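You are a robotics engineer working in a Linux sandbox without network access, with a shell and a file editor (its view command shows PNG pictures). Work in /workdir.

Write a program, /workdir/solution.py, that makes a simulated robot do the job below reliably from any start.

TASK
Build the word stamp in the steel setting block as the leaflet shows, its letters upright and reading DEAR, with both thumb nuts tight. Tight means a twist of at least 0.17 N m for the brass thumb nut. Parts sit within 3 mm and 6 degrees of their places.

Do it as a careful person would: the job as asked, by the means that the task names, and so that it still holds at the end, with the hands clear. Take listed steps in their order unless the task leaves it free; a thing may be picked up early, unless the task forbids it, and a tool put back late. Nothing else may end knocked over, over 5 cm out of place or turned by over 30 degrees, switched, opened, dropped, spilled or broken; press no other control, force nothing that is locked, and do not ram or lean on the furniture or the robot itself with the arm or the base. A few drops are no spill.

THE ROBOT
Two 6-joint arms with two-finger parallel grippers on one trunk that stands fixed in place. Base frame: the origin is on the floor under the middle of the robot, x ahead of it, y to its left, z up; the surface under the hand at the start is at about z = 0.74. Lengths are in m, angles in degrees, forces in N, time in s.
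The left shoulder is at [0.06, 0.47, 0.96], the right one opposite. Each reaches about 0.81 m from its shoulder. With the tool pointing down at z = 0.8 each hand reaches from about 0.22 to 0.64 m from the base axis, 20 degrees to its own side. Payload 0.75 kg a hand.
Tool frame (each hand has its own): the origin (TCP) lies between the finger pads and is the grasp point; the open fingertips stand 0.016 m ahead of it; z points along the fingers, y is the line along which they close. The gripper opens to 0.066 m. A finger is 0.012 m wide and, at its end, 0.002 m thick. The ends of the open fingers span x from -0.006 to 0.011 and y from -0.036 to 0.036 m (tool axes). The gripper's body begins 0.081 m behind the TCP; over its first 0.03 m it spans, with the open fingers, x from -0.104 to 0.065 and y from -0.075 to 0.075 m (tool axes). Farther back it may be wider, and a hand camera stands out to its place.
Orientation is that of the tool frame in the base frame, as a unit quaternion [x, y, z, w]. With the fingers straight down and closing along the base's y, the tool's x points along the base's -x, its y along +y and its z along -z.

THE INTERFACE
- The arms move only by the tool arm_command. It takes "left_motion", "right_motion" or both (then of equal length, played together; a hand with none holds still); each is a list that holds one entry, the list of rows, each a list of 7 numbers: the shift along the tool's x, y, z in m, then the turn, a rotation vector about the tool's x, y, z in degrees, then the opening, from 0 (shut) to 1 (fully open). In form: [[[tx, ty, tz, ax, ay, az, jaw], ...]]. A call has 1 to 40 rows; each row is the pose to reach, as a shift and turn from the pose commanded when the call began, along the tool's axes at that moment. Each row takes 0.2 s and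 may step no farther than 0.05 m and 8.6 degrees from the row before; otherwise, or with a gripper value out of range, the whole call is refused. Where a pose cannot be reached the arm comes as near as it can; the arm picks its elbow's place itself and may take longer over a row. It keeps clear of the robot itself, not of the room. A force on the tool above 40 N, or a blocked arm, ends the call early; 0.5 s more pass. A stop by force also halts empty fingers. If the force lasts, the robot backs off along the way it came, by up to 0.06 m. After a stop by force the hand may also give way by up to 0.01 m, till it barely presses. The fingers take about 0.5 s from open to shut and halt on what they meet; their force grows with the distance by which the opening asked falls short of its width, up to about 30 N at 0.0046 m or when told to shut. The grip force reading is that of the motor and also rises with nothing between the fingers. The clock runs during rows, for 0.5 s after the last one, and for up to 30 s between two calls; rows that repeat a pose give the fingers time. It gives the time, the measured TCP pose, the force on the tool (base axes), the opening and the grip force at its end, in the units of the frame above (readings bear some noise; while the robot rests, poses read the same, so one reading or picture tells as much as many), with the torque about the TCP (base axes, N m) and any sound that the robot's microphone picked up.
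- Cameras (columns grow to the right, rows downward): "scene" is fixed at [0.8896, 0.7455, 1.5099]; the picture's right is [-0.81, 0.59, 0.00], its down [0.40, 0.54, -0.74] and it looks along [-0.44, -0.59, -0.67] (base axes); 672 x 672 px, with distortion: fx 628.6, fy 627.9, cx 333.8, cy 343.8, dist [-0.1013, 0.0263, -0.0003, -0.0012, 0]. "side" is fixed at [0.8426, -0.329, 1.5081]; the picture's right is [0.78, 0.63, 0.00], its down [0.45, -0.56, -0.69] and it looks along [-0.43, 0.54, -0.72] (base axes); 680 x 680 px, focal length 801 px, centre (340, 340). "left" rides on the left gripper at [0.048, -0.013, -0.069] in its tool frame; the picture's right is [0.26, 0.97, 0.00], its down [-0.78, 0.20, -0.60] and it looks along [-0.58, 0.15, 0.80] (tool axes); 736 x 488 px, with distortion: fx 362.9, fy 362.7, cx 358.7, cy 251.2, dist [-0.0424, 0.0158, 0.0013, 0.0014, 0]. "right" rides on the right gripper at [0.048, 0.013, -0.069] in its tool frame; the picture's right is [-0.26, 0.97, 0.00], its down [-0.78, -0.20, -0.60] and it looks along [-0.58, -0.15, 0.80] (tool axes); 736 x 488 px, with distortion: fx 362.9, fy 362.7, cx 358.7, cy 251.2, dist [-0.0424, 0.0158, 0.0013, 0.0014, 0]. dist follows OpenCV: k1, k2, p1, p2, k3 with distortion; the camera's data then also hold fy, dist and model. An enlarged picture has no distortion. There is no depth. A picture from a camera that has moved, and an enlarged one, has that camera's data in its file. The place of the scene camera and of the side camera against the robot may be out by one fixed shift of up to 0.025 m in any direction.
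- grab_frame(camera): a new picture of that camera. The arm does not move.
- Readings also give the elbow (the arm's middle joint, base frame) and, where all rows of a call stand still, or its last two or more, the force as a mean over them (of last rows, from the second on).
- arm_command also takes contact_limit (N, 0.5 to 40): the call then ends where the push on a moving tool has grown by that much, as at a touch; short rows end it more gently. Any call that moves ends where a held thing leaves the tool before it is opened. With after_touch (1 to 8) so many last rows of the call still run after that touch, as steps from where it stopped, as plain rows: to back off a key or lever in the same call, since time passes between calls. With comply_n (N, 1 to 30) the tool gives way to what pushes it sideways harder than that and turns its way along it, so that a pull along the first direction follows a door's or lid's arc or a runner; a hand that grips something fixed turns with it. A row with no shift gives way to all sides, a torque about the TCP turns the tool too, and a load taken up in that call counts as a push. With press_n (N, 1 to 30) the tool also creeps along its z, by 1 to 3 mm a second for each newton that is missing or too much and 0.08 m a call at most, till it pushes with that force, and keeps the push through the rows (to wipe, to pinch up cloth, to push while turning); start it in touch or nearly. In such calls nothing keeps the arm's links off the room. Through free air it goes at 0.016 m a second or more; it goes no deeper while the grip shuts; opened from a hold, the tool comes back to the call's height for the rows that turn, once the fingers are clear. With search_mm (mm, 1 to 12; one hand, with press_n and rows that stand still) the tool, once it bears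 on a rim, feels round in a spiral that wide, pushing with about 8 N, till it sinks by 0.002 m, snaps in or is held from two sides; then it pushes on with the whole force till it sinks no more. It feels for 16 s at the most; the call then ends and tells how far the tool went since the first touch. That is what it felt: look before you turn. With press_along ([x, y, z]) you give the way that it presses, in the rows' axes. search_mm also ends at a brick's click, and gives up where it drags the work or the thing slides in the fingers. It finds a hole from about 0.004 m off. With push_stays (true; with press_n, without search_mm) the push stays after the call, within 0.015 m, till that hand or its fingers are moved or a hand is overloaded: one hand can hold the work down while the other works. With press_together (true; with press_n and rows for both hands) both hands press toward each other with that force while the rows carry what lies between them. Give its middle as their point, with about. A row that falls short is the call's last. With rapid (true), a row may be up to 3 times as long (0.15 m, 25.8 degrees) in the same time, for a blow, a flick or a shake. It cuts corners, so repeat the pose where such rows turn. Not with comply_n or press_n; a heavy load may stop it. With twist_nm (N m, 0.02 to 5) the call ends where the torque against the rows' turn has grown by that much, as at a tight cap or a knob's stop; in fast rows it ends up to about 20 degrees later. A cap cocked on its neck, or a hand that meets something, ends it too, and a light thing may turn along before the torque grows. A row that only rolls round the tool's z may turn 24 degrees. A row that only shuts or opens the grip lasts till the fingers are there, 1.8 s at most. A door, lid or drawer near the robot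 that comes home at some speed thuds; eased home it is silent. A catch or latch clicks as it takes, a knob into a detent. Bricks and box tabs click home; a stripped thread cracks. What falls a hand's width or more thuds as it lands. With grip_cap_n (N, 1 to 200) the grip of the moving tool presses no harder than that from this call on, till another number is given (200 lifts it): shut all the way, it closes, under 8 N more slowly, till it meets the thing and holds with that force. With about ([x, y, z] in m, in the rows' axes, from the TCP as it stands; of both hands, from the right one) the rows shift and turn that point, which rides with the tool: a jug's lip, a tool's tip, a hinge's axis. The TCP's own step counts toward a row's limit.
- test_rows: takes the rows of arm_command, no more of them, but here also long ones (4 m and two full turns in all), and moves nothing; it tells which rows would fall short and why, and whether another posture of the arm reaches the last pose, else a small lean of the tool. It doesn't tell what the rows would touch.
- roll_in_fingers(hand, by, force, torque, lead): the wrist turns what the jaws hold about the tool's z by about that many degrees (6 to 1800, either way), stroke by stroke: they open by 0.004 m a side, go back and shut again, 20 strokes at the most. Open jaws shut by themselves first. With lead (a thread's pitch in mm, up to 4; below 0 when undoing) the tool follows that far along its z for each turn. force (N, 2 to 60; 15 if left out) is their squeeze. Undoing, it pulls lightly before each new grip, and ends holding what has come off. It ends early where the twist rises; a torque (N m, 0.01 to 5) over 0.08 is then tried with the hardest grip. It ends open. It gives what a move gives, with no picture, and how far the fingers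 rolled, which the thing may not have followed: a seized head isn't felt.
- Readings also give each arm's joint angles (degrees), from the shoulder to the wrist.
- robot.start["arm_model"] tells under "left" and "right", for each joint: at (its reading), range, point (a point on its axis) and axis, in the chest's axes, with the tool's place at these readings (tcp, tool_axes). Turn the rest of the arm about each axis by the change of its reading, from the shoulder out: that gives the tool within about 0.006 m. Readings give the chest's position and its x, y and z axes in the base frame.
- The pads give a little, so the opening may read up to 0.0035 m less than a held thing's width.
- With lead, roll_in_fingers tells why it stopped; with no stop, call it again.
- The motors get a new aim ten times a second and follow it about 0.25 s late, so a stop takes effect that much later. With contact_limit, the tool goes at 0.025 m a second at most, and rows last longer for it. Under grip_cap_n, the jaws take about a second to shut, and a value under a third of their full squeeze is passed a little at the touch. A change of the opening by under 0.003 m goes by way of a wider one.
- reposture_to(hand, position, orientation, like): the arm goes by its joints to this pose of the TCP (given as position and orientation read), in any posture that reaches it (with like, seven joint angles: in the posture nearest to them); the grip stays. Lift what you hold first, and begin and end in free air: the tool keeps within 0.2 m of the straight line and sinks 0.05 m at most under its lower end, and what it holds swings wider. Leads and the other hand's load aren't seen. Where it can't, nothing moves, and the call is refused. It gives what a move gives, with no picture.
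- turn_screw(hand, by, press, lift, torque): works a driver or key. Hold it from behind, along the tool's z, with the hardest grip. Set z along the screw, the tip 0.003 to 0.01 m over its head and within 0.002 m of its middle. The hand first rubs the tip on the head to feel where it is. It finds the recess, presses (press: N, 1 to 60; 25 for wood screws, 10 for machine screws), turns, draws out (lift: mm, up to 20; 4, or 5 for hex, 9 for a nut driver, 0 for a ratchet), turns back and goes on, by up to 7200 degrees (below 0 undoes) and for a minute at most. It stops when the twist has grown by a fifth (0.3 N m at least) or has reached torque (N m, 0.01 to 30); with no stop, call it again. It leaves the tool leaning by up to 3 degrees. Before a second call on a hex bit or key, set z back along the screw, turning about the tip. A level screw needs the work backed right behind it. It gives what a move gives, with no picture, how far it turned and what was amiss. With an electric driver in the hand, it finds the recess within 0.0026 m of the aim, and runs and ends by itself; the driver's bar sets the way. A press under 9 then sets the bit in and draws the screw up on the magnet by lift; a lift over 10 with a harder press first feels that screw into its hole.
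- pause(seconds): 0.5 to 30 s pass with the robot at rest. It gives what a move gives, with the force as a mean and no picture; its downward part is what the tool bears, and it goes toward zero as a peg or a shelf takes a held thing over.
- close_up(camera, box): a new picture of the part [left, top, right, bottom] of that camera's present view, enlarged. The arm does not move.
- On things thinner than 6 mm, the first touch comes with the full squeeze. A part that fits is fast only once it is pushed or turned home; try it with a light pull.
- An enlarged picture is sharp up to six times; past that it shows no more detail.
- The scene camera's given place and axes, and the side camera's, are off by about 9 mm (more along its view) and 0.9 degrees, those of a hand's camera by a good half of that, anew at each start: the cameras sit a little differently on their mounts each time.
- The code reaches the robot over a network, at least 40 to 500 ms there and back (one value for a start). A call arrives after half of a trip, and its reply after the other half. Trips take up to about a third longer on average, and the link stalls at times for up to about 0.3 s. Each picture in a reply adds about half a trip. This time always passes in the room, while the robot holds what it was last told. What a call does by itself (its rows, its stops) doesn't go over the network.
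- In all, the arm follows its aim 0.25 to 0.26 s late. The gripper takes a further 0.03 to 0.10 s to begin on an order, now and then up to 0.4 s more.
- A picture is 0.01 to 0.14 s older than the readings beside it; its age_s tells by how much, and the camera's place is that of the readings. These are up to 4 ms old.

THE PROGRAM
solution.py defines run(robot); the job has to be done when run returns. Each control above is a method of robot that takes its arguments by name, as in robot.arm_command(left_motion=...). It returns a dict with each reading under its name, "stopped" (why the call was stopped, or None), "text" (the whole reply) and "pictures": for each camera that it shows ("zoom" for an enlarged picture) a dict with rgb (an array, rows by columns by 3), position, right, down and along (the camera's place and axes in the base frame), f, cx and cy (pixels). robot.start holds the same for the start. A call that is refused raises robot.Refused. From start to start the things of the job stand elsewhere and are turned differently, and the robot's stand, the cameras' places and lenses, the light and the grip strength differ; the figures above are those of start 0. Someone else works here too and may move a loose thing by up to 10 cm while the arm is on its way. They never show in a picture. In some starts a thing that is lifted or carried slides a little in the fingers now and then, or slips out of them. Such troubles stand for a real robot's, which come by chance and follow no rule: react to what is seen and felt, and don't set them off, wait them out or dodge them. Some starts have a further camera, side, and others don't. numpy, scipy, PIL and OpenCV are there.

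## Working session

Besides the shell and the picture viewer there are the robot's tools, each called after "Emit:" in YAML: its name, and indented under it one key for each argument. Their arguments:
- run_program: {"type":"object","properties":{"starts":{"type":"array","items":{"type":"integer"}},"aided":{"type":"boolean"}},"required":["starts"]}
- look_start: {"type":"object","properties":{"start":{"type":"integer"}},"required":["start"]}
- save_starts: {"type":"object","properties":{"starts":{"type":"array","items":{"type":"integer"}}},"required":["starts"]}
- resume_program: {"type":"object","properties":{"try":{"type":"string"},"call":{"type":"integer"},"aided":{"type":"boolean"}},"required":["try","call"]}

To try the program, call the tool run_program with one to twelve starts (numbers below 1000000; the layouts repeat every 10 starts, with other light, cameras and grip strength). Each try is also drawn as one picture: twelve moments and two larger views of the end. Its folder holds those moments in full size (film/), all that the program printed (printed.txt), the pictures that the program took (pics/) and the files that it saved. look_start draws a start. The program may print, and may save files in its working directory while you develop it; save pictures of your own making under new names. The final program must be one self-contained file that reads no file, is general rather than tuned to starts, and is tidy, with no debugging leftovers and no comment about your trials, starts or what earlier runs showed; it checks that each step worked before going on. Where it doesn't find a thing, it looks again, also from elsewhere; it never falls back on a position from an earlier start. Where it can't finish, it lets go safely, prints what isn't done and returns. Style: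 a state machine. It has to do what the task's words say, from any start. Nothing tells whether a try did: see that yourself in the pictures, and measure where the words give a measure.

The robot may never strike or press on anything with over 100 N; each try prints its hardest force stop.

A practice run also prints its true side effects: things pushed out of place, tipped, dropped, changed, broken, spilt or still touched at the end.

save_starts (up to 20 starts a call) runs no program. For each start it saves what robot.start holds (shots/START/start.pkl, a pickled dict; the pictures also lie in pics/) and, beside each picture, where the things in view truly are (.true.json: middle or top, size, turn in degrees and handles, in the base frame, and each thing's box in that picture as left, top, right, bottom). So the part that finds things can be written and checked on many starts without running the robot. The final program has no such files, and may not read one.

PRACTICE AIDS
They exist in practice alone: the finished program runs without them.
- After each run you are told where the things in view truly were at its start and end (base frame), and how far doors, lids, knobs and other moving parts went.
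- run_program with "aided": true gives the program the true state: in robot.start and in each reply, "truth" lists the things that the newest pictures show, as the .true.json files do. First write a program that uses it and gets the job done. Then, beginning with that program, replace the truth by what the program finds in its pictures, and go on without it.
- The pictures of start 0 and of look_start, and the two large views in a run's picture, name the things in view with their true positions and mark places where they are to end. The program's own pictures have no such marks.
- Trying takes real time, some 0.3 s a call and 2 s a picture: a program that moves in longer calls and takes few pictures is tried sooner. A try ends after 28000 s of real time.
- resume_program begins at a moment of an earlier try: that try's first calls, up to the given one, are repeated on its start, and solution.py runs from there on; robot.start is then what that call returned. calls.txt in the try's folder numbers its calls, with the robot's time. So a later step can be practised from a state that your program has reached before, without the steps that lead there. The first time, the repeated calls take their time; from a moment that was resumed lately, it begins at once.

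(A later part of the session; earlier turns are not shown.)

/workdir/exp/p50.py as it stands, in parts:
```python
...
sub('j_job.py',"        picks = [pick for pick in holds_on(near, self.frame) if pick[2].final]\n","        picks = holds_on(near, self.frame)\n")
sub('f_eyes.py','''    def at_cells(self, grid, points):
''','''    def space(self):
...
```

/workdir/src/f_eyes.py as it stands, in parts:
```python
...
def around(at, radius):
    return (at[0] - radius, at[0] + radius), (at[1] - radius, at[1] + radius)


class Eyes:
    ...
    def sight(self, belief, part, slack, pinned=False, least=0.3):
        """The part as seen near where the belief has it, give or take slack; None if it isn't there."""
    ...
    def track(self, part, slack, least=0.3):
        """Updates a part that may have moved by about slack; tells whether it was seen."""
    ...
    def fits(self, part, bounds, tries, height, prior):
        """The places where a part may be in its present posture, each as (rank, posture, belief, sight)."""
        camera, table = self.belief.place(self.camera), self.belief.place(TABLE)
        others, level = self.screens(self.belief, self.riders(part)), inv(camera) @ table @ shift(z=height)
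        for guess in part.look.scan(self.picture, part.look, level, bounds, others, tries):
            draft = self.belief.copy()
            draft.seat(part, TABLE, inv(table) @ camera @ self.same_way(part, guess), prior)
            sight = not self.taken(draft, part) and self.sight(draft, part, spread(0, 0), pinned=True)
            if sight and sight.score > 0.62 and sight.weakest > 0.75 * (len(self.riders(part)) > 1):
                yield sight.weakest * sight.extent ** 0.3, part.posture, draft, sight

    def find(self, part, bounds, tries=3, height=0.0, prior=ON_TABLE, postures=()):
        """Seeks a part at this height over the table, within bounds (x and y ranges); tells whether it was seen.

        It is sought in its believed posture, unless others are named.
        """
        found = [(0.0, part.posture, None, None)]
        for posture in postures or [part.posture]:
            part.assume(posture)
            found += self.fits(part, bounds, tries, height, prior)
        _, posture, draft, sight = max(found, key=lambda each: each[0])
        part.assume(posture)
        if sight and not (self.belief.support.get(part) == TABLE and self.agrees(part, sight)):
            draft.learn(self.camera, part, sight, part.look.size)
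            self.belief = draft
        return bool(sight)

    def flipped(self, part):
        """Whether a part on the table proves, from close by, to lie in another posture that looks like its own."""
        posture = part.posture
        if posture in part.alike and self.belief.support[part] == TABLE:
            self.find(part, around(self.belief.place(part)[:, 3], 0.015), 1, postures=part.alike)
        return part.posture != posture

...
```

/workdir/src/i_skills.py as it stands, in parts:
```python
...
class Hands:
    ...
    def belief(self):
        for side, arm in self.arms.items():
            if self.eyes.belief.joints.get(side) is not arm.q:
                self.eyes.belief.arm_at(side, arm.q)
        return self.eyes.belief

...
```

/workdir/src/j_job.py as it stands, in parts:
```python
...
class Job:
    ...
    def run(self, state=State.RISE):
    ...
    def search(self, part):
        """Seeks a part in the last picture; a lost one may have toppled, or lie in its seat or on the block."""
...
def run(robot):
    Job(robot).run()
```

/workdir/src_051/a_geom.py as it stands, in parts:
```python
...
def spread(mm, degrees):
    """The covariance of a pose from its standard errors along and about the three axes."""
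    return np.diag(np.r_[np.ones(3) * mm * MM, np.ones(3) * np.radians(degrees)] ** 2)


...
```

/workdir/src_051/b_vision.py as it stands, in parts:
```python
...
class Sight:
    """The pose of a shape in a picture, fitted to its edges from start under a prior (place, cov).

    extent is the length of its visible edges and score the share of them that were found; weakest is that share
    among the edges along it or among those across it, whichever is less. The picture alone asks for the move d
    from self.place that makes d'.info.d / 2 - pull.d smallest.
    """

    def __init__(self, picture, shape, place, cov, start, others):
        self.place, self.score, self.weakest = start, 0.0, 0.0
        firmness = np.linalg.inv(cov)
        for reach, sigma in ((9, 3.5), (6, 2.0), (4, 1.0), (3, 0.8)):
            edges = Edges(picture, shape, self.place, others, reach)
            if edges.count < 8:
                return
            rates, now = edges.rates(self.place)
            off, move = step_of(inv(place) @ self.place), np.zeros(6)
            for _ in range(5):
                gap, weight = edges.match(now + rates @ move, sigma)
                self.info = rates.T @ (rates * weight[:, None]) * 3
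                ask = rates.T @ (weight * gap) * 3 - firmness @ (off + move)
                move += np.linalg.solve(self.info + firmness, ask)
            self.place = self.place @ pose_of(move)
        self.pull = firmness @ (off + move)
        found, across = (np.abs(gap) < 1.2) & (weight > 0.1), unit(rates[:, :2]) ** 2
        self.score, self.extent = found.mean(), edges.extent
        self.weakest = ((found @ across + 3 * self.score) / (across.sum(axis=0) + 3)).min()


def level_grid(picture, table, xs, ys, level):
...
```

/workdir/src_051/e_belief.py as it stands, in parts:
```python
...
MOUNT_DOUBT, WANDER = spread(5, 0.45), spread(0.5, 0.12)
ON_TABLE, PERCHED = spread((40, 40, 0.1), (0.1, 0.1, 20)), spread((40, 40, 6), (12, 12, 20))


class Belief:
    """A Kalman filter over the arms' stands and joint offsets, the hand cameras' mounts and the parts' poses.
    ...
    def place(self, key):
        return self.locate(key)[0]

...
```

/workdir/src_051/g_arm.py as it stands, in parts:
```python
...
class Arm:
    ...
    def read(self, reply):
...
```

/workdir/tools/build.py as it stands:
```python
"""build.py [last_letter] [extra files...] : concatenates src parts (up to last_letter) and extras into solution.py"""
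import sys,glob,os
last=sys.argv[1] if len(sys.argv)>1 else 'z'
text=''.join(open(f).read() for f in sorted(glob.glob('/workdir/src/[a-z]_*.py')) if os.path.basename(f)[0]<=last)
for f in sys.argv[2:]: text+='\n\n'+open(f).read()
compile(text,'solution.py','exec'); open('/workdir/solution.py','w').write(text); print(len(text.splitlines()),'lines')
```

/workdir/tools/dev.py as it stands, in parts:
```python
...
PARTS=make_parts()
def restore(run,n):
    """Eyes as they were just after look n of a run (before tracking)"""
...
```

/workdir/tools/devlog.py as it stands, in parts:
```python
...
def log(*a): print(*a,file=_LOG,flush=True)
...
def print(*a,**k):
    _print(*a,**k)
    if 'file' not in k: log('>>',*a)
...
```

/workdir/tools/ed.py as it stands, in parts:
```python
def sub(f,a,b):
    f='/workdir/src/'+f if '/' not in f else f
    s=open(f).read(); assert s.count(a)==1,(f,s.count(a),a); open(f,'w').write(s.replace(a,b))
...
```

```bash
cd /workdir && cat src/i_skills.py
```

```text
# ---------------------------------------------------------------- skills

PARKING = {'left': hanging((0.27, 0.36, 1.1), -15), 'right': hanging((0.28, -0.34, 1.07), 15)}
HUBS = {'left': (0.35, 0.08), 'right': (0.35, -0.1)}
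TOUCH = 7.0
BITE, SNUG, FIRM, TIGHT = 0.1, 0.14, 0.2, 0.27
FREE_TURNS, SPARE_GAP, PRESS = 5.2, 2.3 * MM, 3 * MM
STANDING, SET_DOWN, DRAGGED = (spread((mm, mm, 0.1), (0.1, 0.1, mm)) for mm in (6, 2.5, 1.5))
IN_FINGERS, ASKEW, ALONG_STUD = spread(2, 5), spread(5, 10), spread((0, 0, 2), 0)


def raised(place, height):
    return shift(z=height) @ place


class Hands:
    """What the arms do with the parts, guided by the hand cameras."""

    def __init__(self, robot, parts):
        self.parts, self.arms = parts, {side: Arm(robot, side) for side in SIDES}
        self.eyes = Eyes(parts)
        self.gauged, self.parked, self.lost, self.turns = set(), set(), {}, {}

    @property
    def belief(self):
        for side, arm in self.arms.items():
            if self.eyes.belief.joints.get(side) is not arm.q:
                self.eyes.belief.arm_at(side, arm.q)
        return self.eyes.belief

    def held(self, side):
        return next((part for part in self.parts if self.belief.support.get(part) == side), None)

    def load(self, side):
        """Points all over what a hand holds, in its tool frame."""
        part = self.held(side)
        if part is None:
            return np.zeros((0, 3))
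        return apply(self.belief.between(side, part)[0], Solid(part.look.corners).skin(8 * MM))

    def room(self, but=()):
        carried = [part for side in SIDES if self.held(side) for part in self.eyes.riders(self.held(side))]
        return Room(self.belief, self.parts, list(but) + carried)

    def lose(self, part):
        """Notes that a part has to be sought near where it was. One that carries others keeps its last pose."""
        self.lost[part] = self.belief.place(part)[:3, 3]
        if len(self.eyes.riders(part)) == 1:
            self.forget(part)

    def forget(self, part):
        self.belief.forget(part)
        part.assume(0)

    def jostled(self, part):
        """Notes that work on a part may have dragged the block, and shifted what is stacked on it within its play."""
        block, *others = self.belief.stack(part)
        self.belief.loosen(block, DRAGGED)
        for other in others:
            self.belief.loosen(other, other.play)

    # ---- going about

    def path(self, side, tools, start=None):
        path = [self.arms[side].q if start is None else start]
        for tool in tools:
            path += line(SIDES[side], path[-1], self.belief.readings_for(side, tool))
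        return path[1:]

    @staticmethod
    def check(side, stopped):
        if stopped:
            raise Trouble(f'the {side} arm was stopped: {stopped}')

    def go(self, side, *tools):
        self.check(side, self.arms[side].follow(self.path(side, tools)))

    def travel(self, side, goal):
        """Takes the hand up, over and down to goal, as low as the things on the way allow."""
        for other in SIDES:
            if other != side:
                self.park(other)
        self.parked.discard(side)
        self.check(side, self.arms[side].follow(*self.route(side, goal)))

    def route(self, side, goal):
        arm, room, load, start = self.arms[side], self.room(), self.load(side), self.belief.place(side)
        lowest = np.vstack([load, (0, 0, FINGERTIP * MM)])
        floor = CLUTTER_Z + max(-(lowest @ tool[2, :3]).min() for tool in (start, goal))
        for height in floor + np.array([0, 0.025, 0.05, 0.09, 0.15, 0.27]):
            up, over = (raised(tool, max(0.0, height - tool[2, 3])) for tool in (start, goal))
            hub = [pose(tool[:3, :3], (*HUBS[side], tool[2, 3])) for tool in (up, over)]
            for stops in ([over], hub + [over]):
                rise = self.path(side, [up])
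                across = self.path(side, stops, rise[-1])
                if room.passes(side, across, max(arm.opening, arm.jaw), load):
                    return rise, across, self.path(side, [goal], across[-1])
        raise Trouble(f'there is no free way for the {side} hand')

    def park(self, side):
        if side not in self.parked:
            self.check(side, self.arms[side].follow(*self.route(side, PARKING[side])))
            self.parked.add(side)

    def rise(self):
        """Takes both hands straight up, over everything, and then to their parking places."""
        for arm in self.arms.values():
            arm.anchor(joints_for(arm.sign, raised(arm.tool, max(0.0, 1.07 - arm.tool[2, 3]))))
        for side in sorted(SIDES, key=lambda side: -abs(self.arms[side].tool[1, 3])):
            self.arms[side].anchor(joints_for(SIDES[side], PARKING[side]))
            self.parked.add(side)

    def withdraw(self, side):
        """Lifts a hand clear of its work; it opens fully unless it holds a part."""
        arm, tool = self.arms[side], self.belief.place(side)
        self.go(side, raised(tool, np.clip(TABLE_Z + 0.2 - tool[2, 3], 0, 0.05)))
        if not self.held(side):
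            arm.grip(FULL_OPENING)
        arm.anchor(arm.q)

    def back_off(self, side):
        """Takes a hand out of whatever it was doing; it keeps only a part that it still holds."""
        arm = self.arms[side]
        if self.held(side) and arm.opening < 4 * MM:
            self.lose(self.held(side))
        if not self.held(side):
            arm.grip(arm.opening + 2 * PICK_GAP)
        self.withdraw(side)

    # ---- looking

    def look(self, side):
        arm = self.arms[side]
        self.eyes.show(side, arm.picture(), arm.q, arm.opening)
        if not self.held(side) and side not in self.gauged and self.eyes.gauge_fingers():
            self.gauged.add(side)

    def track(self, part, least=0.3):
        """Updates a part from the last picture; if it should show there and doesn't, it is sought farther off."""
        eyes, support = self.eyes, self.belief.support[part]
        if support == TABLE:
            return eyes.track(part, STANDING, least) or eyes.find(part, around(self.belief.place(part)[:, 3], 0.12))
        if support in SIDES:
            return eyes.track(part, IN_FINGERS, least) or eyes.track(part, ASKEW)
        return eyes.confirm(part, least)

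    def confirm_all(self, but=()):
        """Sharpens the belief on the resting parts; returns the loose ones that should show but are not to be seen."""
        resting = [part for part in self.parts[:-1]
                   if part not in but and self.belief.knows(part) and self.belief.support[part] not in SIDES]
        return [part for part in resting if not self.eyes.confirm(part) and self.belief.support[part] == TABLE
                and self.eyes.in_view(part) and not self.track(part)]

    def sight_anew(self, side, part, least=0.3):
        """Looks at a part and what it rests on; tells whether it still is about where it was believed to be."""
        before, stack = self.belief.place(part), self.belief.stack(part)
        self.look(side)
        if self.held(side):
            self.track(self.held(side))
        self.confirm_all(but=stack)
        if not any([self.track(each, least) for each in stack]):
            self.lose(stack[0])
            raise Trouble(f'the {stack[0]} is not where it was')
        moved = step_of(inv(before) @ self.belief.place(part))
        return np.linalg.norm(moved[:3]) < 0.012 and np.degrees(np.linalg.norm(moved[3:])) < 12

    # ---- fine moves

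    def offset(self, key, goal):
        """The shift and turn, in base axes, that take a hand or what it holds to goal."""
        now = self.belief.place(key)
        return goal[:3, 3] - now[:3, 3], rotvec(goal @ inv(now))

    def tool_for(self, side, key, goal):
        """The tool pose that brings key, the hand or what it holds, to goal."""
        return goal @ self.belief.between(key, side)[0]

    def centre(self, side, key, goal, tolerance):
        """Trims the wrist till key will pass through goal when the shoulder alone lowers the arm."""
        arm = self.arms[side]
        for _ in range(4):
            way, twist = self.offset(key, goal)
            rates = jacobian(arm.sign, arm.q)
            rates[:3] += np.cross(rates[3:].T, self.belief.between(side, key)[0][:3, 3] @ arm.tool[:3, :3].T).T
            change = np.linalg.solve(rates[[0, 1, 2, 5]][:, [1, 3, 4, 5]], np.r_[way, twist[2]])[1:]
            miss = np.linalg.norm(rates[:2, 3:] @ change)
            if (miss < tolerance and abs(np.degrees(change[2])) < 0.45) or way[2] > -2 * MM:
                return
            change = np.degrees(change)
            self.check(side, arm.trim(change / max(1.0, np.abs(change).sum() / 5)))

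    def lower(self, side, key, goal, straight_from, beyond=0.0):
        """Lowers key to goal, or beyond it, till it meets something; tells how far over goal it ends."""
        for _ in range(30):
            height = -self.offset(key, goal)[0][2]
            if height + beyond < 0.8 * MM or self.arms[side].push > TOUCH:
                break
            straight = height < straight_from
            self.check(side, self.arms[side].sink(min(height + beyond, (3.0 if straight else 1.8) * MM), straight))
        return height

    # ---- pick and place

    def reach(self, move):
        """Brings the open fingers round the part; False if it has moved so that a new plan is needed."""
        part, side, hold, arm = move.part, move.side, move.hold, self.arms[move.side]
        self.travel(side, raised(self.belief.place(part) @ hold.tool, 0.06))
        if not self.sight_anew(side, part):
            return False
        self.eyes.map_table()
        arm.jaw = min(hold.width + 2 * PICK_GAP, FULL_OPENING)
        self.go(side, *(raised(self.belief.place(part) @ hold.tool, height) for height in (0.045, 0.02)))
        if not self.sight_anew(side, part) or self.eyes.flipped(part):
            self.withdraw(side)
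            return False
        goal = self.belief.place(part) @ hold.tool
        self.go(side, raised(goal, 0.006))
        self.centre(side, side, goal, 0.9 * MM)
        self.lower(side, side, goal, 0, beyond=-1.2 * MM)
        if np.abs(self.offset(side, goal)[0]).max() > 4.5 * MM:
            raise Trouble(f'the fingers do not get down to the {part}')
        return True

    def pinch(self, move):
        arm = self.arms[move.side]
        arm.grip(0)
        if not -4.5 * MM < arm.opening - move.hold.width < 2 * MM:
            raise Trouble(f'the fingers closed to {arm.opening / MM:.1f} mm on the {move.part}')

    def grasp(self, move):
        """Closes the fingers on the part, which from then on goes with the hand."""
        try:
            self.pinch(move)
        except Trouble:
            self.lose(move.part)
            raise
        slid = step_of(self.belief.between(move.side, move.part)[0] @ move.hold.tool) * (1, 0, 1, 0, 1, 0)
        place = pose_of(slid) @ inv(move.hold.tool)
        carry = adjoint(inv(place))
        self.belief.seat(move.part, move.side, place, carry @ spread((0.8, 0.4, 0.8), (1, 1, 0.8)) @ carry.T)

    def check_held(self, move):
        if self.arms[move.side].opening < move.hold.width - 6 * MM:
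            self.lose(move.part)
            raise Trouble(f'the {move.part} has left the fingers')

    def goal(self, move):
        return self.belief.place(move.support) @ move.place

    def height(self, move):
        """How far the part is over its goal."""
        return -self.offset(move.part, self.goal(move))[0][2]

    def over_goal(self, move, height):
        """The tool pose at which the held part is this high over its goal."""
        return self.tool_for(move.side, move.part, raised(self.goal(move), height))

    def let_go(self, move):
        arm = self.arms[move.side]
        arm.relax()
        arm.grip(move.hold.width + 2 * LEAVE_GAP)
        self.withdraw(move.side)

    def set_down(self, move):
        """Stands the held part on its spot of the table; False if that has been taken meanwhile."""
        self.travel(move.side, self.over_goal(move, 0.04))
        self.check_held(move)
        self.look(move.side)
        self.confirm_all()
        self.track(move.part)
        if self.room().gap(apply(self.goal(move), move.part.look.corners)) < 8 * MM:
            return False
        self.go(move.side, self.over_goal(move, 0.004))
        self.lower(move.side, move.part, self.goal(move), np.inf, beyond=4 * MM)
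        self.check_held(move)
        place = self.belief.between(TABLE, move.part)[0]
        self.belief.seat(move.part, TABLE, shift(*place[:2, 3]) @ turn('z', yaw_of(place)), SET_DOWN)
        self.let_go(move)
        return True

    def vantage(self, move):
        """A tool pose near the goal from which the held part hides least of what it goes into."""
        over, room, arm = self.over_goal(move, move.part.mouth + 0.027), self.room(), self.arms[move.side]
        load, options = self.load(move.side), [(0.5, over)]
        for x, y, z in itertools.product((0, -0.03, 0.03, 0.06), (0, -0.03, 0.03, -0.055, 0.055), (0, 0.025)):
            way = over[:3, :2] @ (x, y)
            tool = shift(*way[:2], z) @ over
            if room.arm_cost(move.side, tool) < 3 and (x == y == 0 or room.passes(
                    move.side, [self.belief.readings_for(move.side, tool)], arm.opening, load)):
                options.append((self.eyes.doubt(move.support, move.side, tool) + 0.002 * np.hypot(x, y), tool))
        return cheapest(options)[0][1]

    def sight_fit(self, move):
        """Looks at the held part and at the little that shows of its seat."""
        self.check_held(move)
        self.look(move.side)
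        self.track(move.part)
        for other in self.eyes.riders(self.belief.stack(move.support)[0]):
            self.eyes.confirm(other, least=0.04)

    def insert(self, move, depth, seeks):
        """Lowers the held part into its seat; tells whether it got to within depth of it."""
        part, side = move.part, move.side
        self.go(side, self.over_goal(move, part.mouth + 0.024), self.over_goal(move, part.mouth + 0.009))
        self.sight_fit(move)
        self.centre(side, part, raised(self.goal(move), part.mouth), 0.7 * MM)
        self.lower(side, part, self.goal(move), part.mouth - 2 * MM, beyond=3 * MM)
        for _ in range(seeks):
            if self.height(move) > depth:
                self.arms[side].seek(-self.belief.place(side)[2, :3])
        self.check_held(move)
        if self.height(move) > depth:
            self.sight_fit(move)
        self.jostled(move.support)
        return self.height(move) < depth and np.linalg.norm(self.offset(part, self.goal(move))[0][:2]) < 6 * MM

    def draw(self, move, way):
        """Pulls the block along way by the frame in its pocket."""
        side, arm, block = move.side, self.arms[move.side], move.support
        self.pinch(move)
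        start = self.belief.place(side)
        tools = [shift(*share * way - PRESS * UP) @ start for share in np.linspace(0, 1.05, 6)]
        stopped = arm.haul(self.path(side, tools))
        gone = (self.belief.place(side) - start)[:2, 3]
        self.belief.nudge(block, shift(*gone) @ self.belief.place(block), SET_DOWN)
        self.check(side, stopped)
        self.let_go(move)

    # ---- screwing

    def sector(self, move):
        return self.room([move.part]).sector(move.side, self.goal(move), move.hold)

    def astray(self, move):
        """How far (mm) the nut lies from its place between the fingers, along the tool's axes."""
        return (self.belief.between(move.side, move.part)[0] - inv(move.hold.tool))[:3, 3] / MM

    def roll(self, move, level, stops, free, **options):
        """Rolls the hand round the stud through these angles of the last joint, as for a nut this high over its seat.

        Tells why it was stopped, if it was.
        """
        side, arm, nut = move.side, self.arms[move.side], raised(self.goal(move), level)
        angles = [arm.aim[5] - arm.bias[5]]
        for stop in stops:
            angles += list(np.linspace(angles[-1], stop, int(abs(stop - angles[-1]) / 20) + 2)[1:])
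        tools = rolled(self.belief, side, nut, move.hold, angles)
        return arm.roll([self.belief.readings_for(side, tool) for tool in tools], free, **options)

    def wind_back(self, move, first, last):
        """Opens the fingers a little and brings them round the nut to where a stroke begins."""
        side, arm, stops, seen = move.side, self.arms[move.side], [first], []
        arm.grip(move.hold.width + 2 * STROKE_GAP)
        for _ in range(6):
            self.check(side, self.roll(move, self.height(move), stops, True))
            if abs(self.astray(move)[2]) < 3.5:
                self.look(side)
                self.confirm_all(but=[move.part])
                seen.append(self.eyes.track(move.part, ALONG_STUD))
                x, y, z = self.astray(move)
                if seen[-1] and -2.2 < x < 3 and abs(y) < 2.5 and -2.2 < z < 4:
                    return
            stops = [first + np.clip(last - first, -50, 50), first]
        if seen and not any(seen):
            self.lose(move.part)
        raise Trouble(f'the fingers do not come to rest round the {move.part}')

    def level(self, move):
        """The height over its seat of a nut that lay just right in the fingers as they are now."""
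        return self.height(move) + self.astray(move)[2] * MM

    def stroke(self, move, level, angle, **options):
        """Turns the gripped nut on till the last joint is at angle; tells whether a twist stopped it short."""
        arm = self.arms[move.side]
        before, stopped = arm.q[5], self.roll(move, level, [angle], False, **options)
        turns = abs(arm.q[5] - before) / 360
        self.turns[move.part] = self.turns.get(move.part, 0.0) + turns
        lower = np.clip(self.height(move) + 0.5 * MM, 0, turns * THREAD_PITCH * MM)
        self.belief.nudge(move.part, raised(self.belief.place(move.part), -lower), spread((0, 0, 0.15 * turns), 0))
        if np.linalg.norm(self.astray(move)[:2]) > 7 or 'torque' not in (stopped or 'torque'):
            raise Trouble(f'the hand was pushed off the {move.part}')
        return bool(stopped)

    def start_thread(self, move):
        """Turns the held nut on the end of its thread, so that it takes."""
        self.belief.seat(move.part, move.support, raised(move.place, THREAD_LENGTH * MM), move.part.play)
        self.turns[move.part] = 0.0
        self.stroke(move, self.level(move) - PRESS, self.sector(move)[1], twist_nm=SNUG)

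    def spare(self, move):
        """How far (degrees) the nut surely turns before it meets the plate, by the count of its turns or by sight."""
        seen = (self.height(move) - SPARE_GAP) / (THREAD_PITCH * MM)
        return 360 * max(FREE_TURNS - self.turns.get(move.part, 0.0), seen)

    def run_down(self, move):
        """Spins the nut down till it is just short of the plate, or till it is stiff in two strokes running."""
        (first, last), stiff = self.sector(move), 0
        for _ in range(int(360 * (THREAD_LENGTH / THREAD_PITCH + 4) / abs(last - first)) + 3):
            if self.spare(move) < 60 or stiff > 1:
                return
            self.wind_back(move, first, last)
            self.pinch(move)
            end = first + np.sign(last - first) * np.clip(self.spare(move), 0, abs(last - first))
            stopped = self.stroke(move, self.level(move) - PRESS, end, twist_nm=SNUG)
            stiff = stiff + 1 if stopped or self.arms[move.side].torque > FIRM else 0
        raise Trouble(f'the {move.part} does not come down')

    def tighten(self, move, twist):
        """Turns the nut on till it takes this twist, or is firm and slips in the pads; tells how far it ran loose.

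        The twists are readings, which exceed the true ones by the wrist's friction of about 0.025 N m.
        """
        arm, (first, last), loose = self.arms[move.side], self.sector(move), 0
        for _ in range(int(360 * 3.5 / abs(last - first)) + 1):
            self.wind_back(move, first, last)
            self.pinch(move)
            # Fingers that sit deep are pressed no deeper, lest they rub on the plate.
            press = np.clip((self.astray(move)[2] + 1.5) * MM, 0, PRESS / 3)
            level, felt, firm_at = self.level(move) - press, [], []
            while abs(last - arm.q[5]) > 6 and np.linalg.norm(self.astray(move)[:2]) < 4.5:
                step = 6 if firm_at or len(felt) < 2 or max(felt[-2:]) > BITE else 18
                self.stroke(move, level, arm.aim[5] + np.clip(last - arm.aim[5], -step, step))
                felt.append(arm.torque)
                loose += step * (max(felt[-5:]) < SNUG)
                if arm.torque > FIRM:
                    firm_at.append(self.astray(move)[:2])
                slips = len(firm_at) > 1 and np.linalg.norm(firm_at[-1] - firm_at[0]) > 2
                if arm.torque > twist or len(firm_at) > 5 or slips:
                    print(f'The twist on the {move.part} reads {max(felt):.2f} N m, after {loose} loose degrees.')
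                    self.jostled(move.support)
                    return loose
        raise Trouble(f'the {move.part} does not take a twist of {twist} N m')
```

```bash
cd /workdir && cat src/j_job.py
```

```text
# ---------------------------------------------------------------- the job

VIEWS = [('left', (0.28, 0.19, 1.04), -15), ('left', (0.27, 0.05, 1.02), -15), ('left', (0.36, 0.1, 1.0), 60),
         ('right', (0.27, -0.08, 1.0), 15), ('right', (0.36, -0.03, 0.98), -50), ('right', (0.33, -0.16, 0.95), 15),
         ('left', (0.28, -0.02, 0.97), -15), ('left', (0.33, 0.02, 0.95), 0), ('left', (0.31, 0.17, 0.95), 0)]
CLOSE_VIEWS = [(0.47, y) for y in (0.28, 0.14, 0.0, -0.14)] + [(0.33, y) for y in (-0.22, -0.06, 0.1, 0.26)]
VIEW_YAWS = (0, 70, -70, 140, -140)
MOST_TRIES, MOST_TROUBLES = 14, 25


class State(enum.Enum):
    RISE, SURVEY, CHOOSE, PICK, SET_DOWN, INSERT, VERIFY, DRAW, SCREW, INSPECT, RECOVER, RETREAT, END = range(13)


class Work(enum.Enum):
    PLACE, RUN_DOWN, SNUG, TIGHTEN = 'put in place', 'run down', 'made snug', 'tightened'


class Job:
    """The state machine. Each state is the method of its name, which returns the next state."""

    def __init__(self, robot):
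        self.parts = make_parts()
        self.block, self.frame, self.handle, *self.letters, first, second, self.leaflet = self.parts
        self.nuts = [first, second]
        self.hands = Hands(robot, self.parts)
        self.eyes = self.hands.eyes
        # One nut alone would lever the plate up, so both go down before either is tightened.
        self.steps = [(part, Work.PLACE) for part in [self.frame] + self.letters + [self.handle]] + [
            (first, Work.PLACE), (first, Work.RUN_DOWN), (second, Work.PLACE), (second, Work.SNUG),
            (first, Work.TIGHTEN), (second, Work.TIGHTEN)]
        self.move = self.way = self.reading = None
        self.drawn = np.zeros(3)
        self.tries = self.misses = self.troubles = self.draws = self.rounds = 0

    @property
    def belief(self):
        return self.hands.belief

    def run(self, state=State.RISE):
        while state is not State.END:
            try:
                state = getattr(self, state.name.lower())()
            except Trouble as trouble:
                print(f'{state.name.lower()}: {trouble}')
                self.troubles += 1
                if state in (State.PICK, State.SET_DOWN, State.INSERT, State.DRAW):
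                    self.move.hold.cost += 0.5
                over = self.troubles - MOST_TROUBLES
                state = State.RECOVER if over < 0 else State.RETREAT if over < 3 else State.END
        for part, work in self.steps:
            print(f'Not done: the {part} is not {work.value}.')

    def step_done(self):
        part, work = self.steps.pop(0)
        self.tries = 0
        print(f'The {part} is {work.value}.')

    def rise(self):
        self.hands.rise()
        return State.SURVEY

    # ---- finding the parts

    def missing(self):
        return [part for part in [self.leaflet] + self.parts[:-1]
                if part in self.hands.lost or part not in self.belief.support]

    def views_of(self, at, height, yaws):
        """The hands and tool poses that show a place from this height, looking along those of yaws that can be had."""
        for yaw in yaws:
            room, tool = self.hands.room(), hanging((*at[:2], height), yaw) @ shift(0.6 * (height - TABLE_Z))
            sides = [side for side in SIDES if room.arm_cost(side, tool) < 1]
            if sides and room.finger_gap(tool, FULL_OPENING) > 0.012:
                yield min(sides, key=lambda side: side in self.hands.parked), tool

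    def views(self):
        """Where to look from: round the places where parts were lost, over the whole table, then closer up."""
        for part, at in list(self.hands.lost.items()):
            yield from itertools.takewhile(lambda _: part in self.hands.lost, self.views_of(at, 0.93, VIEW_YAWS))
        for side, at, yaw in VIEWS:
            yield side, hanging(at, yaw)
        for at in CLOSE_VIEWS if self.belief.knows(self.leaflet) else ():
            yield from itertools.islice(self.views_of(at, 0.9, np.roll(VIEW_YAWS, -self.troubles)), 1)

    def search(self, part):
        """Seeks a part in the last picture; a lost one may have toppled, or lie in its seat or on the block."""
        lost = part in self.hands.lost
        if part is self.leaflet:
            return self.eyes.find(part, ((0.25, 0.55), (0.3, 0.8)), 16)
        if self.belief.knows(part) and self.eyes.track(part, STANDING):
            return True
        if self.move and self.move.part is part and self.move.support != TABLE and self.belief.knows(self.move.support):
            if self.eyes.find_at(part, self.move.support, self.move.place, ASKEW):
                return True
        if self.eyes.find(part, ZONE, postures=range(len(part.postures) * lost)):
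            return True
        if not lost or part is self.block:
            return False
        near = around(self.belief.place(self.block)[:, 3], 0.1)
        return any(self.eyes.find(part, near, 3, height, PERCHED) for height in (0.013, 0.024, 0.038))

    def examine(self, part):
        """Makes sure of a part that may have toppled, and of its posture, by a closer look from the side."""
        place = self.belief.between(TABLE, part)[0]
        if not (part.posture or part in self.nuts) or place[2, 3] > 5 * MM:
            return True
        yaws = [yaw_of(place) + off + half for off in (0, 25, -25, 50, -50) for half in (0, 180)]
        views = list(itertools.islice(self.views_of(place[:, 3], 0.86, yaws), 2))
        for side, tool in views:
            self.hands.travel(side, tool)
            self.hands.look(side)
            self.hands.confirm_all(but=[part])
            if self.eyes.find(part, around(place[:, 3], 0.015), 1, postures=range(len(part.postures))):
                return True
        if not part.posture and (not views or self.eyes.track(part, STANDING)):
            return True
        self.eyes.decoys.append(place[:2, 3])
        self.hands.forget(part)
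        return False

    def survey(self):
        least, self.eyes.decoys = 0 if self.eyes.bare.any() else 5, []
        for count, (side, tool) in enumerate(self.views()):
            if count >= least and not self.missing():
                break
            self.hands.travel(side, tool)
            self.hands.look(side)
            for part in self.hands.confirm_all(but=self.missing()):
                if part is not self.block:
                    self.hands.lose(part)
            found = [part for part in self.missing() if self.search(part)]
            self.eyes.map_table()
            for part in found:
                if part in self.hands.lost and self.examine(part):
                    del self.hands.lost[part]
        return State.CHOOSE

    # ---- choosing the next move

    def seats(self, part):
        """What a part goes on, and its places there."""
        if part is self.frame:
            return self.block, [shift(z=POCKET_FLOOR * MM) @ turn('z', yaw) for yaw in (0, 180)]
        if part is self.handle:
            return self.frame, [shift(z=PLATE_SEAT * MM) @ turn('z', yaw) for yaw in (0, 180)]
        if part in self.letters:
            slot = self.letters.index(part)
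            if slot == 0:
                self.reading = turn('z', 180 * (self.belief.place(self.frame)[1, 0] > 0))
            return self.frame, [self.reading @ shift((slot - 1.5) * PITCH * MM, 0, LETTER_SEAT * MM)]
        taken = [self.end_of(nut) for nut in self.nuts if (nut, Work.PLACE) not in self.steps]
        return self.frame, [shift(end * STUD_X * MM, 0, NUT_SEAT * MM) @ turn('z', yaw)
                            for end in (-1, 1) if end not in taken for yaw in range(0, 360, 45)]

    def end_of(self, nut):
        return np.sign(self.belief.between(self.frame, nut)[0][0, 3])

    def picks(self, part):
        if self.belief.support[part] in SIDES:
            return [(0.0, self.move.side, self.move.hold)]
        return holds_on(self.hands.room([part]), part)

    def draw_needed(self):
        """Plans to draw the block nearer, by its frame, if a stud is too far off for a hand to turn its nut well."""
        room = self.hands.room(self.eyes.riders(self.block))
        if self.draws > 3 or stud_stretch(room, self.belief.place(self.block)) < STEADY_REACH + 7 * MM:
            return False
        near = self.hands.room([self.frame])
        picks = holds_on(near, self.frame)
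        sides = [side for side in SIDES if any(side in pick for pick in picks)]
        if not sides:
            return False
        side, self.way = plan_draw(self.eyes, room, self.block, sides, self.drawn)
        end = shift(*self.way) @ self.belief.place(self.frame)
        hold = cheapest_at(near, [pick for pick in picks if side in pick], end, LEAVE_GAP)[2]
        if not (hold and self.way.any()):
            return False
        self.move = Move(self.frame, side, hold, self.block, self.belief.between(self.block, self.frame)[0])
        return True

    def choose(self):
        if not self.steps:
            return State.INSPECT
        part, work = self.steps[0]
        self.tries += 1
        if self.tries > MOST_TRIES:
            return State.RETREAT
        absent = [each for each in self.missing() if each in (part, self.block, self.leaflet)]
        if absent:
            self.tries += 4
            raise Trouble(f'not found: {absent}')
        seat = self.seat_of(part)
        if seat is None and work is not Work.PLACE:
            self.steps.insert(0, (part, Work.PLACE))
            return State.CHOOSE
        if seat is not None and work is Work.PLACE:
            self.belief.seat(part, self.seats(part)[0], seat, part.play)
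            self.step_done()
            return State.CHOOSE
        held = self.belief.support[part] in SIDES
        if part is not self.frame and not held and self.draw_needed():
            return State.DRAW
        room = self.hands.room(self.eyes.riders(part))
        spots = free_spots(self.eyes, room, part)
        if part.posture:
            move = plan_setting_down(room, part, self.picks(part), spots)
        elif work is Work.PLACE:
            move = plan_move(room, part, self.picks(part), *self.seats(part), spots, self.misses * held)
        else:
            move = plan_screwing(room, part, self.frame, shift(*seat[:2, 3], NUT_SEAT * MM))
        if move is None:
            raise Trouble(f'there is no way to get at the {part}')
        self.move = move
        if work is not Work.PLACE:
            return State.SCREW
        return self.carry() if held else State.PICK

    # ---- handling

    def carry(self):
        return State.SET_DOWN if self.move.support == TABLE else State.INSERT

    def pick(self):
        if not self.hands.reach(self.move):
            return State.CHOOSE
        if self.move.part in self.nuts and self.seat_of(self.move.part) is not None:
            self.hands.withdraw(self.move.side)
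            return State.CHOOSE
        self.hands.grasp(self.move)
        self.misses = 0
        return self.carry()

    def set_down(self):
        if self.hands.set_down(self.move) and self.move.part.posture:
            self.hands.lose(self.move.part)
            return State.SURVEY
        return State.CHOOSE

    def insert(self):
        move, hands = self.move, self.hands
        hands.travel(move.side, hands.vantage(move))
        hands.check_held(move)
        if not hands.sight_anew(move.side, move.support, least=0.15):
            return State.CHOOSE
        hands.travel(move.side, hands.over_goal(move, move.part.mouth + 0.025))
        depth = (THREAD_LENGTH * (move.part in self.nuts) + 3) * MM
        # Feeling round with a long part that is half in would drag the block, so those are aimed anew first.
        if not hands.insert(move, depth, 0 if move.part in (self.frame, self.handle) and self.misses < 2 else 2):
            print(f'The {move.part} did not go in.')
            self.misses += 1
            hands.withdraw(move.side)
            return State.CHOOSE
        if move.part in self.nuts:
            hands.start_thread(move)
        else:
            self.belief.seat(move.part, move.support, move.place, move.part.play)
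        hands.let_go(move)
        return State.VERIFY

    def seat_of(self, part):
        """The seat that a part is believed to be in, or None. That of a nut is as high as the nut is on its stud."""
        if not self.belief.knows(part) or self.belief.support[part] in SIDES:
            return None
        if part in self.nuts:
            # Beside its stud a nut couldn't stand this near to it. Lifting it would lift the whole stamp.
            place = self.belief.between(self.frame, part)[0]
            x, y, z = place[:3, 3] / MM
            threaded = (np.hypot(abs(x) - STUD_X, y) < 7 and -5 < z - NUT_SEAT < THREAD_LENGTH + 2.5
                        and angle_between(place[:3, 2], UP) < 15 and not part.posture)
            return shift(np.sign(x) * STUD_X * MM, 0, z * MM) if threaded else None
        support, seats = self.seats(part)
        for seat in seats:
            off = np.abs(step_of(inv(seat) @ self.belief.between(support, part)[0]))
            if off[:3].max() < 2.4 * MM and np.degrees(off[3:].max()) < 4.5:
                return seat
        return None

    def verify(self):
        part, side = self.move.part, self.move.side
        self.hands.look(side)
        for below in self.belief.stack(part)[:-1]:
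            self.hands.track(below)
        if not self.eyes.track(part, ASKEW):
            self.hands.lose(part)
            raise Trouble(f'the {part} is not where it was left')
        return State.CHOOSE

    def draw(self):
        if self.hands.reach(self.move):
            start = self.belief.place(self.block)
            self.draws, self.drawn = self.draws + 1, self.drawn + self.way
            self.hands.draw(self.move, self.way)
            self.hands.sight_anew(self.move.side, self.frame)
            self.drawn += (self.belief.place(self.block) - start)[:3, 3] - self.way
        return State.CHOOSE

    def screw(self):
        move, hands, (nut, work) = self.move, self.hands, self.steps[0]
        self.belief.seat(nut, self.frame, raised(move.place, hands.height(move)), nut.play)
        if not hands.reach(move):
            return State.CHOOSE
        hands.run_down(move)
        loose = 0 if work is Work.RUN_DOWN else hands.tighten(move, TIGHT if work is Work.TIGHTEN else SNUG)
        hands.let_go(move)
        self.step_done()
        # A nut that still had some way to go may have eased the other one, or merely met a rough spot.
        # So each has to take the twist at once, from a fresh grip.
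        if work is Work.TIGHTEN and (loose > 25 or not self.rounds) and self.rounds < 4:
            self.rounds += 1
            self.steps = [(each, Work.TIGHTEN) for each in sorted(self.nuts, key=lambda each: each is nut)]
        return State.CHOOSE

    # ---- ending

    def inspect(self):
        self.hands.sight_anew(self.move.side, self.move.part)
        for part in [self.handle] + self.nuts:
            if not self.eyes.confirm(part):
                self.eyes.track(part, ASKEW)
            if self.seat_of(part) is None:
                self.steps.append((part, Work.PLACE))
        return State.RETREAT

    def recover(self):
        for side in SIDES:
            if side not in self.hands.parked:
                self.hands.back_off(side)
        return State.SURVEY

    def retreat(self):
        for side in SIDES:
            part = self.hands.held(side)
            if part:
                room = self.hands.room()
                move = plan_setting_down(room, part, self.picks(part), free_spots(self.eyes, room, part))
                if not (move and self.hands.set_down(move)):
                    raise Trouble(f'there is no room to set the {part} down')
            self.hands.park(side)
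        return State.END


def run(robot):
    Job(robot).run()
```

```bash
cd /workdir && python - <<'EOF'
exec(open('tools/ed.py').read())
sub('b_vision.py',"""    among the edges along it or among those across it, whichever is less. The picture alone asks for the move d
    from self.place that makes d'.info.d / 2 - pull.d smallest.
""","""    among the edges along it or among those across it, whichever is less; rank compares it with other shapes' sights.
    The picture alone asks for the move d from self.place that makes d'.info.d / 2 - pull.d smallest.
""")
sub('b_vision.py',"""        self.weakest = ((found @ across + 3 * self.score) / (across.sum(axis=0) + 3)).min()
""","""        self.weakest = ((found @ across + 3 * self.score) / (across.sum(axis=0) + 3)).min()
        self.rank = self.weakest * self.extent ** 0.3
""")
sub('f_eyes.py',"yield sight.weakest * sight.extent ** 0.3, part.posture, draft, sight","yield sight.rank, part.posture, draft, sight")
sub('f_eyes.py',"prior=ON_TABLE, postures=()):","prior=ON_TABLE, postures=(), beat=0.0):")
sub('f_eyes.py',"""        It is sought in its believed posture, unless others are named.
        \"\"\"
        found = [(0.0, part.posture, None, None)]""","""        It is sought in its believed posture, unless others are named. Only a sight that ranks over beat counts.
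        \"\"\"
        found = [(beat, part.posture, None, None)]""")
sub('f_eyes.py',"""            self.find(part, around(self.belief.place(part)[:, 3], 0.015), 1, postures=part.alike)
""","""            own, near = self.sight(self.belief, part, STANDING), around(self.belief.place(part)[:, 3], 0.015)
            self.find(part, near, 1, postures=part.alike, beat=own.rank if own else 0.0)
""")
# the slack constants belong with the belief
sub('i_skills.py',"""STANDING, SET_DOWN, DRAGGED = (spread((mm, mm, 0.1), (0.1, 0.1, mm)) for mm in (6, 2.5, 1.5))
IN_FINGERS, ASKEW, ALONG_STUD = spread(2, 5), spread(5, 10), spread((0, 0, 2), 0)
""","")
sub('e_belief.py',"""ON_TABLE, PERCHED = spread((40, 40, 0.1), (0.1, 0.1, 20)), spread((40, 40, 6), (12, 12, 20))
""","""ON_TABLE, PERCHED = spread((40, 40, 0.1), (0.1, 0.1, 20)), spread((40, 40, 6), (12, 12, 20))
STANDING, SET_DOWN, DRAGGED = (spread((mm, mm, 0.1), (0.1, 0.1, mm)) for mm in (6, 2.5, 1.5))
IN_FINGERS, ASKEW, ALONG_STUD = spread(2, 5), spread(5, 10), spread((0, 0, 2), 0)
""")
EOF
cat > exp/h053.py <<'EOF'
exec(open('/workdir/tools/dev.py').read())
import re
from multiprocessing import Pool
def one(run):
    L=open(run+'/log.txt').read().split('\n'); out=[]
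    for i,l in enumerate(L):
        if l.startswith('     find') and 'nut' in l and i>2:
            prev=[x for x in L[i-3:i] if 'sight' in x and 'nut ok' in x]
            if prev and '-> ' in ' '.join(L[i-2:i]):
                n=int(next(re.search(r'look v(\d+)',x).group(1) for x in L[i::-1] if 'look v' in x))
                E=restore(run,n); nut=PARTS[7 if 'first' in l else 8]; p0=nut.posture
                E.track(nut,STANDING); f=E.flipped(nut)
                was='FLIP' in L[i+1]
                out.append((run[-3:],n,p0,'now flips' if f else '','was '+L[i+1].strip() if was else ''))
    return out
if __name__=='__main__':
    with Pool(5) as P: R=sum(P.map(one,sorted(glob.glob('runs/053_start*'))),[])
    print(len(R)); [print(r) for r in R if r[3] or r[4]]
EOF
time python exp/h053.py
```

```text
56
('203', 152, 0, 'now flips', 'was >>   FLIPPED to 2')
('203', 160, 2, '', 'was >>   FLIPPED to 0')
('207', 88, 0, 'now flips', 'was >>   FLIPPED to 2')
('207', 95, 2, '', 'was >>   FLIPPED to 0')
('207', 116, 2, '', 'was >>   FLIPPED to 0')
('211', 231, 0, 'now flips', 'was >>   FLIPPED to 2')
real	0m29.938s
user	0m53.670s
sys	0m3.399s
```

```bash
cd /workdir && python tools/build.py z && awk 'length>120' solution.py | wc -l && wc -l solution.py && (python -m pyflakes solution.py 2>&1 | head) ; grep -n "open(\|pickle\|truth\|devlog\|imwrite" solution.py | head; head -40 solution.py; rm -rf src_054; cp -r src src_054; cp solution.py solution_054.py; timeout 400 python exp/t_fake.py 3 2>&1 | tail -5
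```

```text
2354 lines
0
2354 solution.py
python3.13: No module named pyflakes
"""Builds the word stamp DEAR in the setting block: frame, letters, handle, and two thumb nuts turned tight.

The hand cameras find the parts by their edges. One filter keeps the parts' poses together with the errors of the
arms and cameras. Job is the state machine; Hands holds the skills that it calls, and Arm leads one arm.
"""
import copy
import enum
import itertools

import cv2
import numpy as np
from scipy.spatial import ConvexHull
from scipy.spatial.transform import Rotation

MM = 1e-3
UP = np.array([0.0, 0.0, 1.0])


# ---------------------------------------------------------------- geometry

def pose(rot=None, at=(0, 0, 0)):
    out = np.eye(4)
    if rot is not None:
        out[:3, :3] = rot
    out[:3, 3] = at
    return out


def shift(x=0.0, y=0.0, z=0.0):
    return pose(None, (x, y, z))


def rotation(vector):
    return cv2.Rodrigues(np.asarray(vector, float))[0]


def rotvec(rot):
    return Rotation.from_matrix(rot[:3, :3]).as_rotvec()


              ~~~~~~~~~~~~~~~~~~~~~~~~~~~~^^^^^^^^^^^^^
  File "/workdir/exp/t_fake.py", line 21, in arm_command
    d=S6(inv(a)@b); ang=np.linalg.norm(d[3:]); assert np.linalg.norm(d[:3])<50 and (ang<8.6 or (ang<24 and np.linalg.norm(d[:3])<2 and np.hypot(*d[3:5])<2)),d
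                                                      ^^^^^^^^^^^^^^^^^^^^^^^^^^^^^^^^^^^^^^^^^^^^^^^^^^^^^^^^^^^^^^^^^^^^^^^^^^^^^^^^^^^^^^^^^^^^^^^^^^^^^^
AssertionError: [  2.18  -3.87   5.27   1.69 -11.09   9.97]
```

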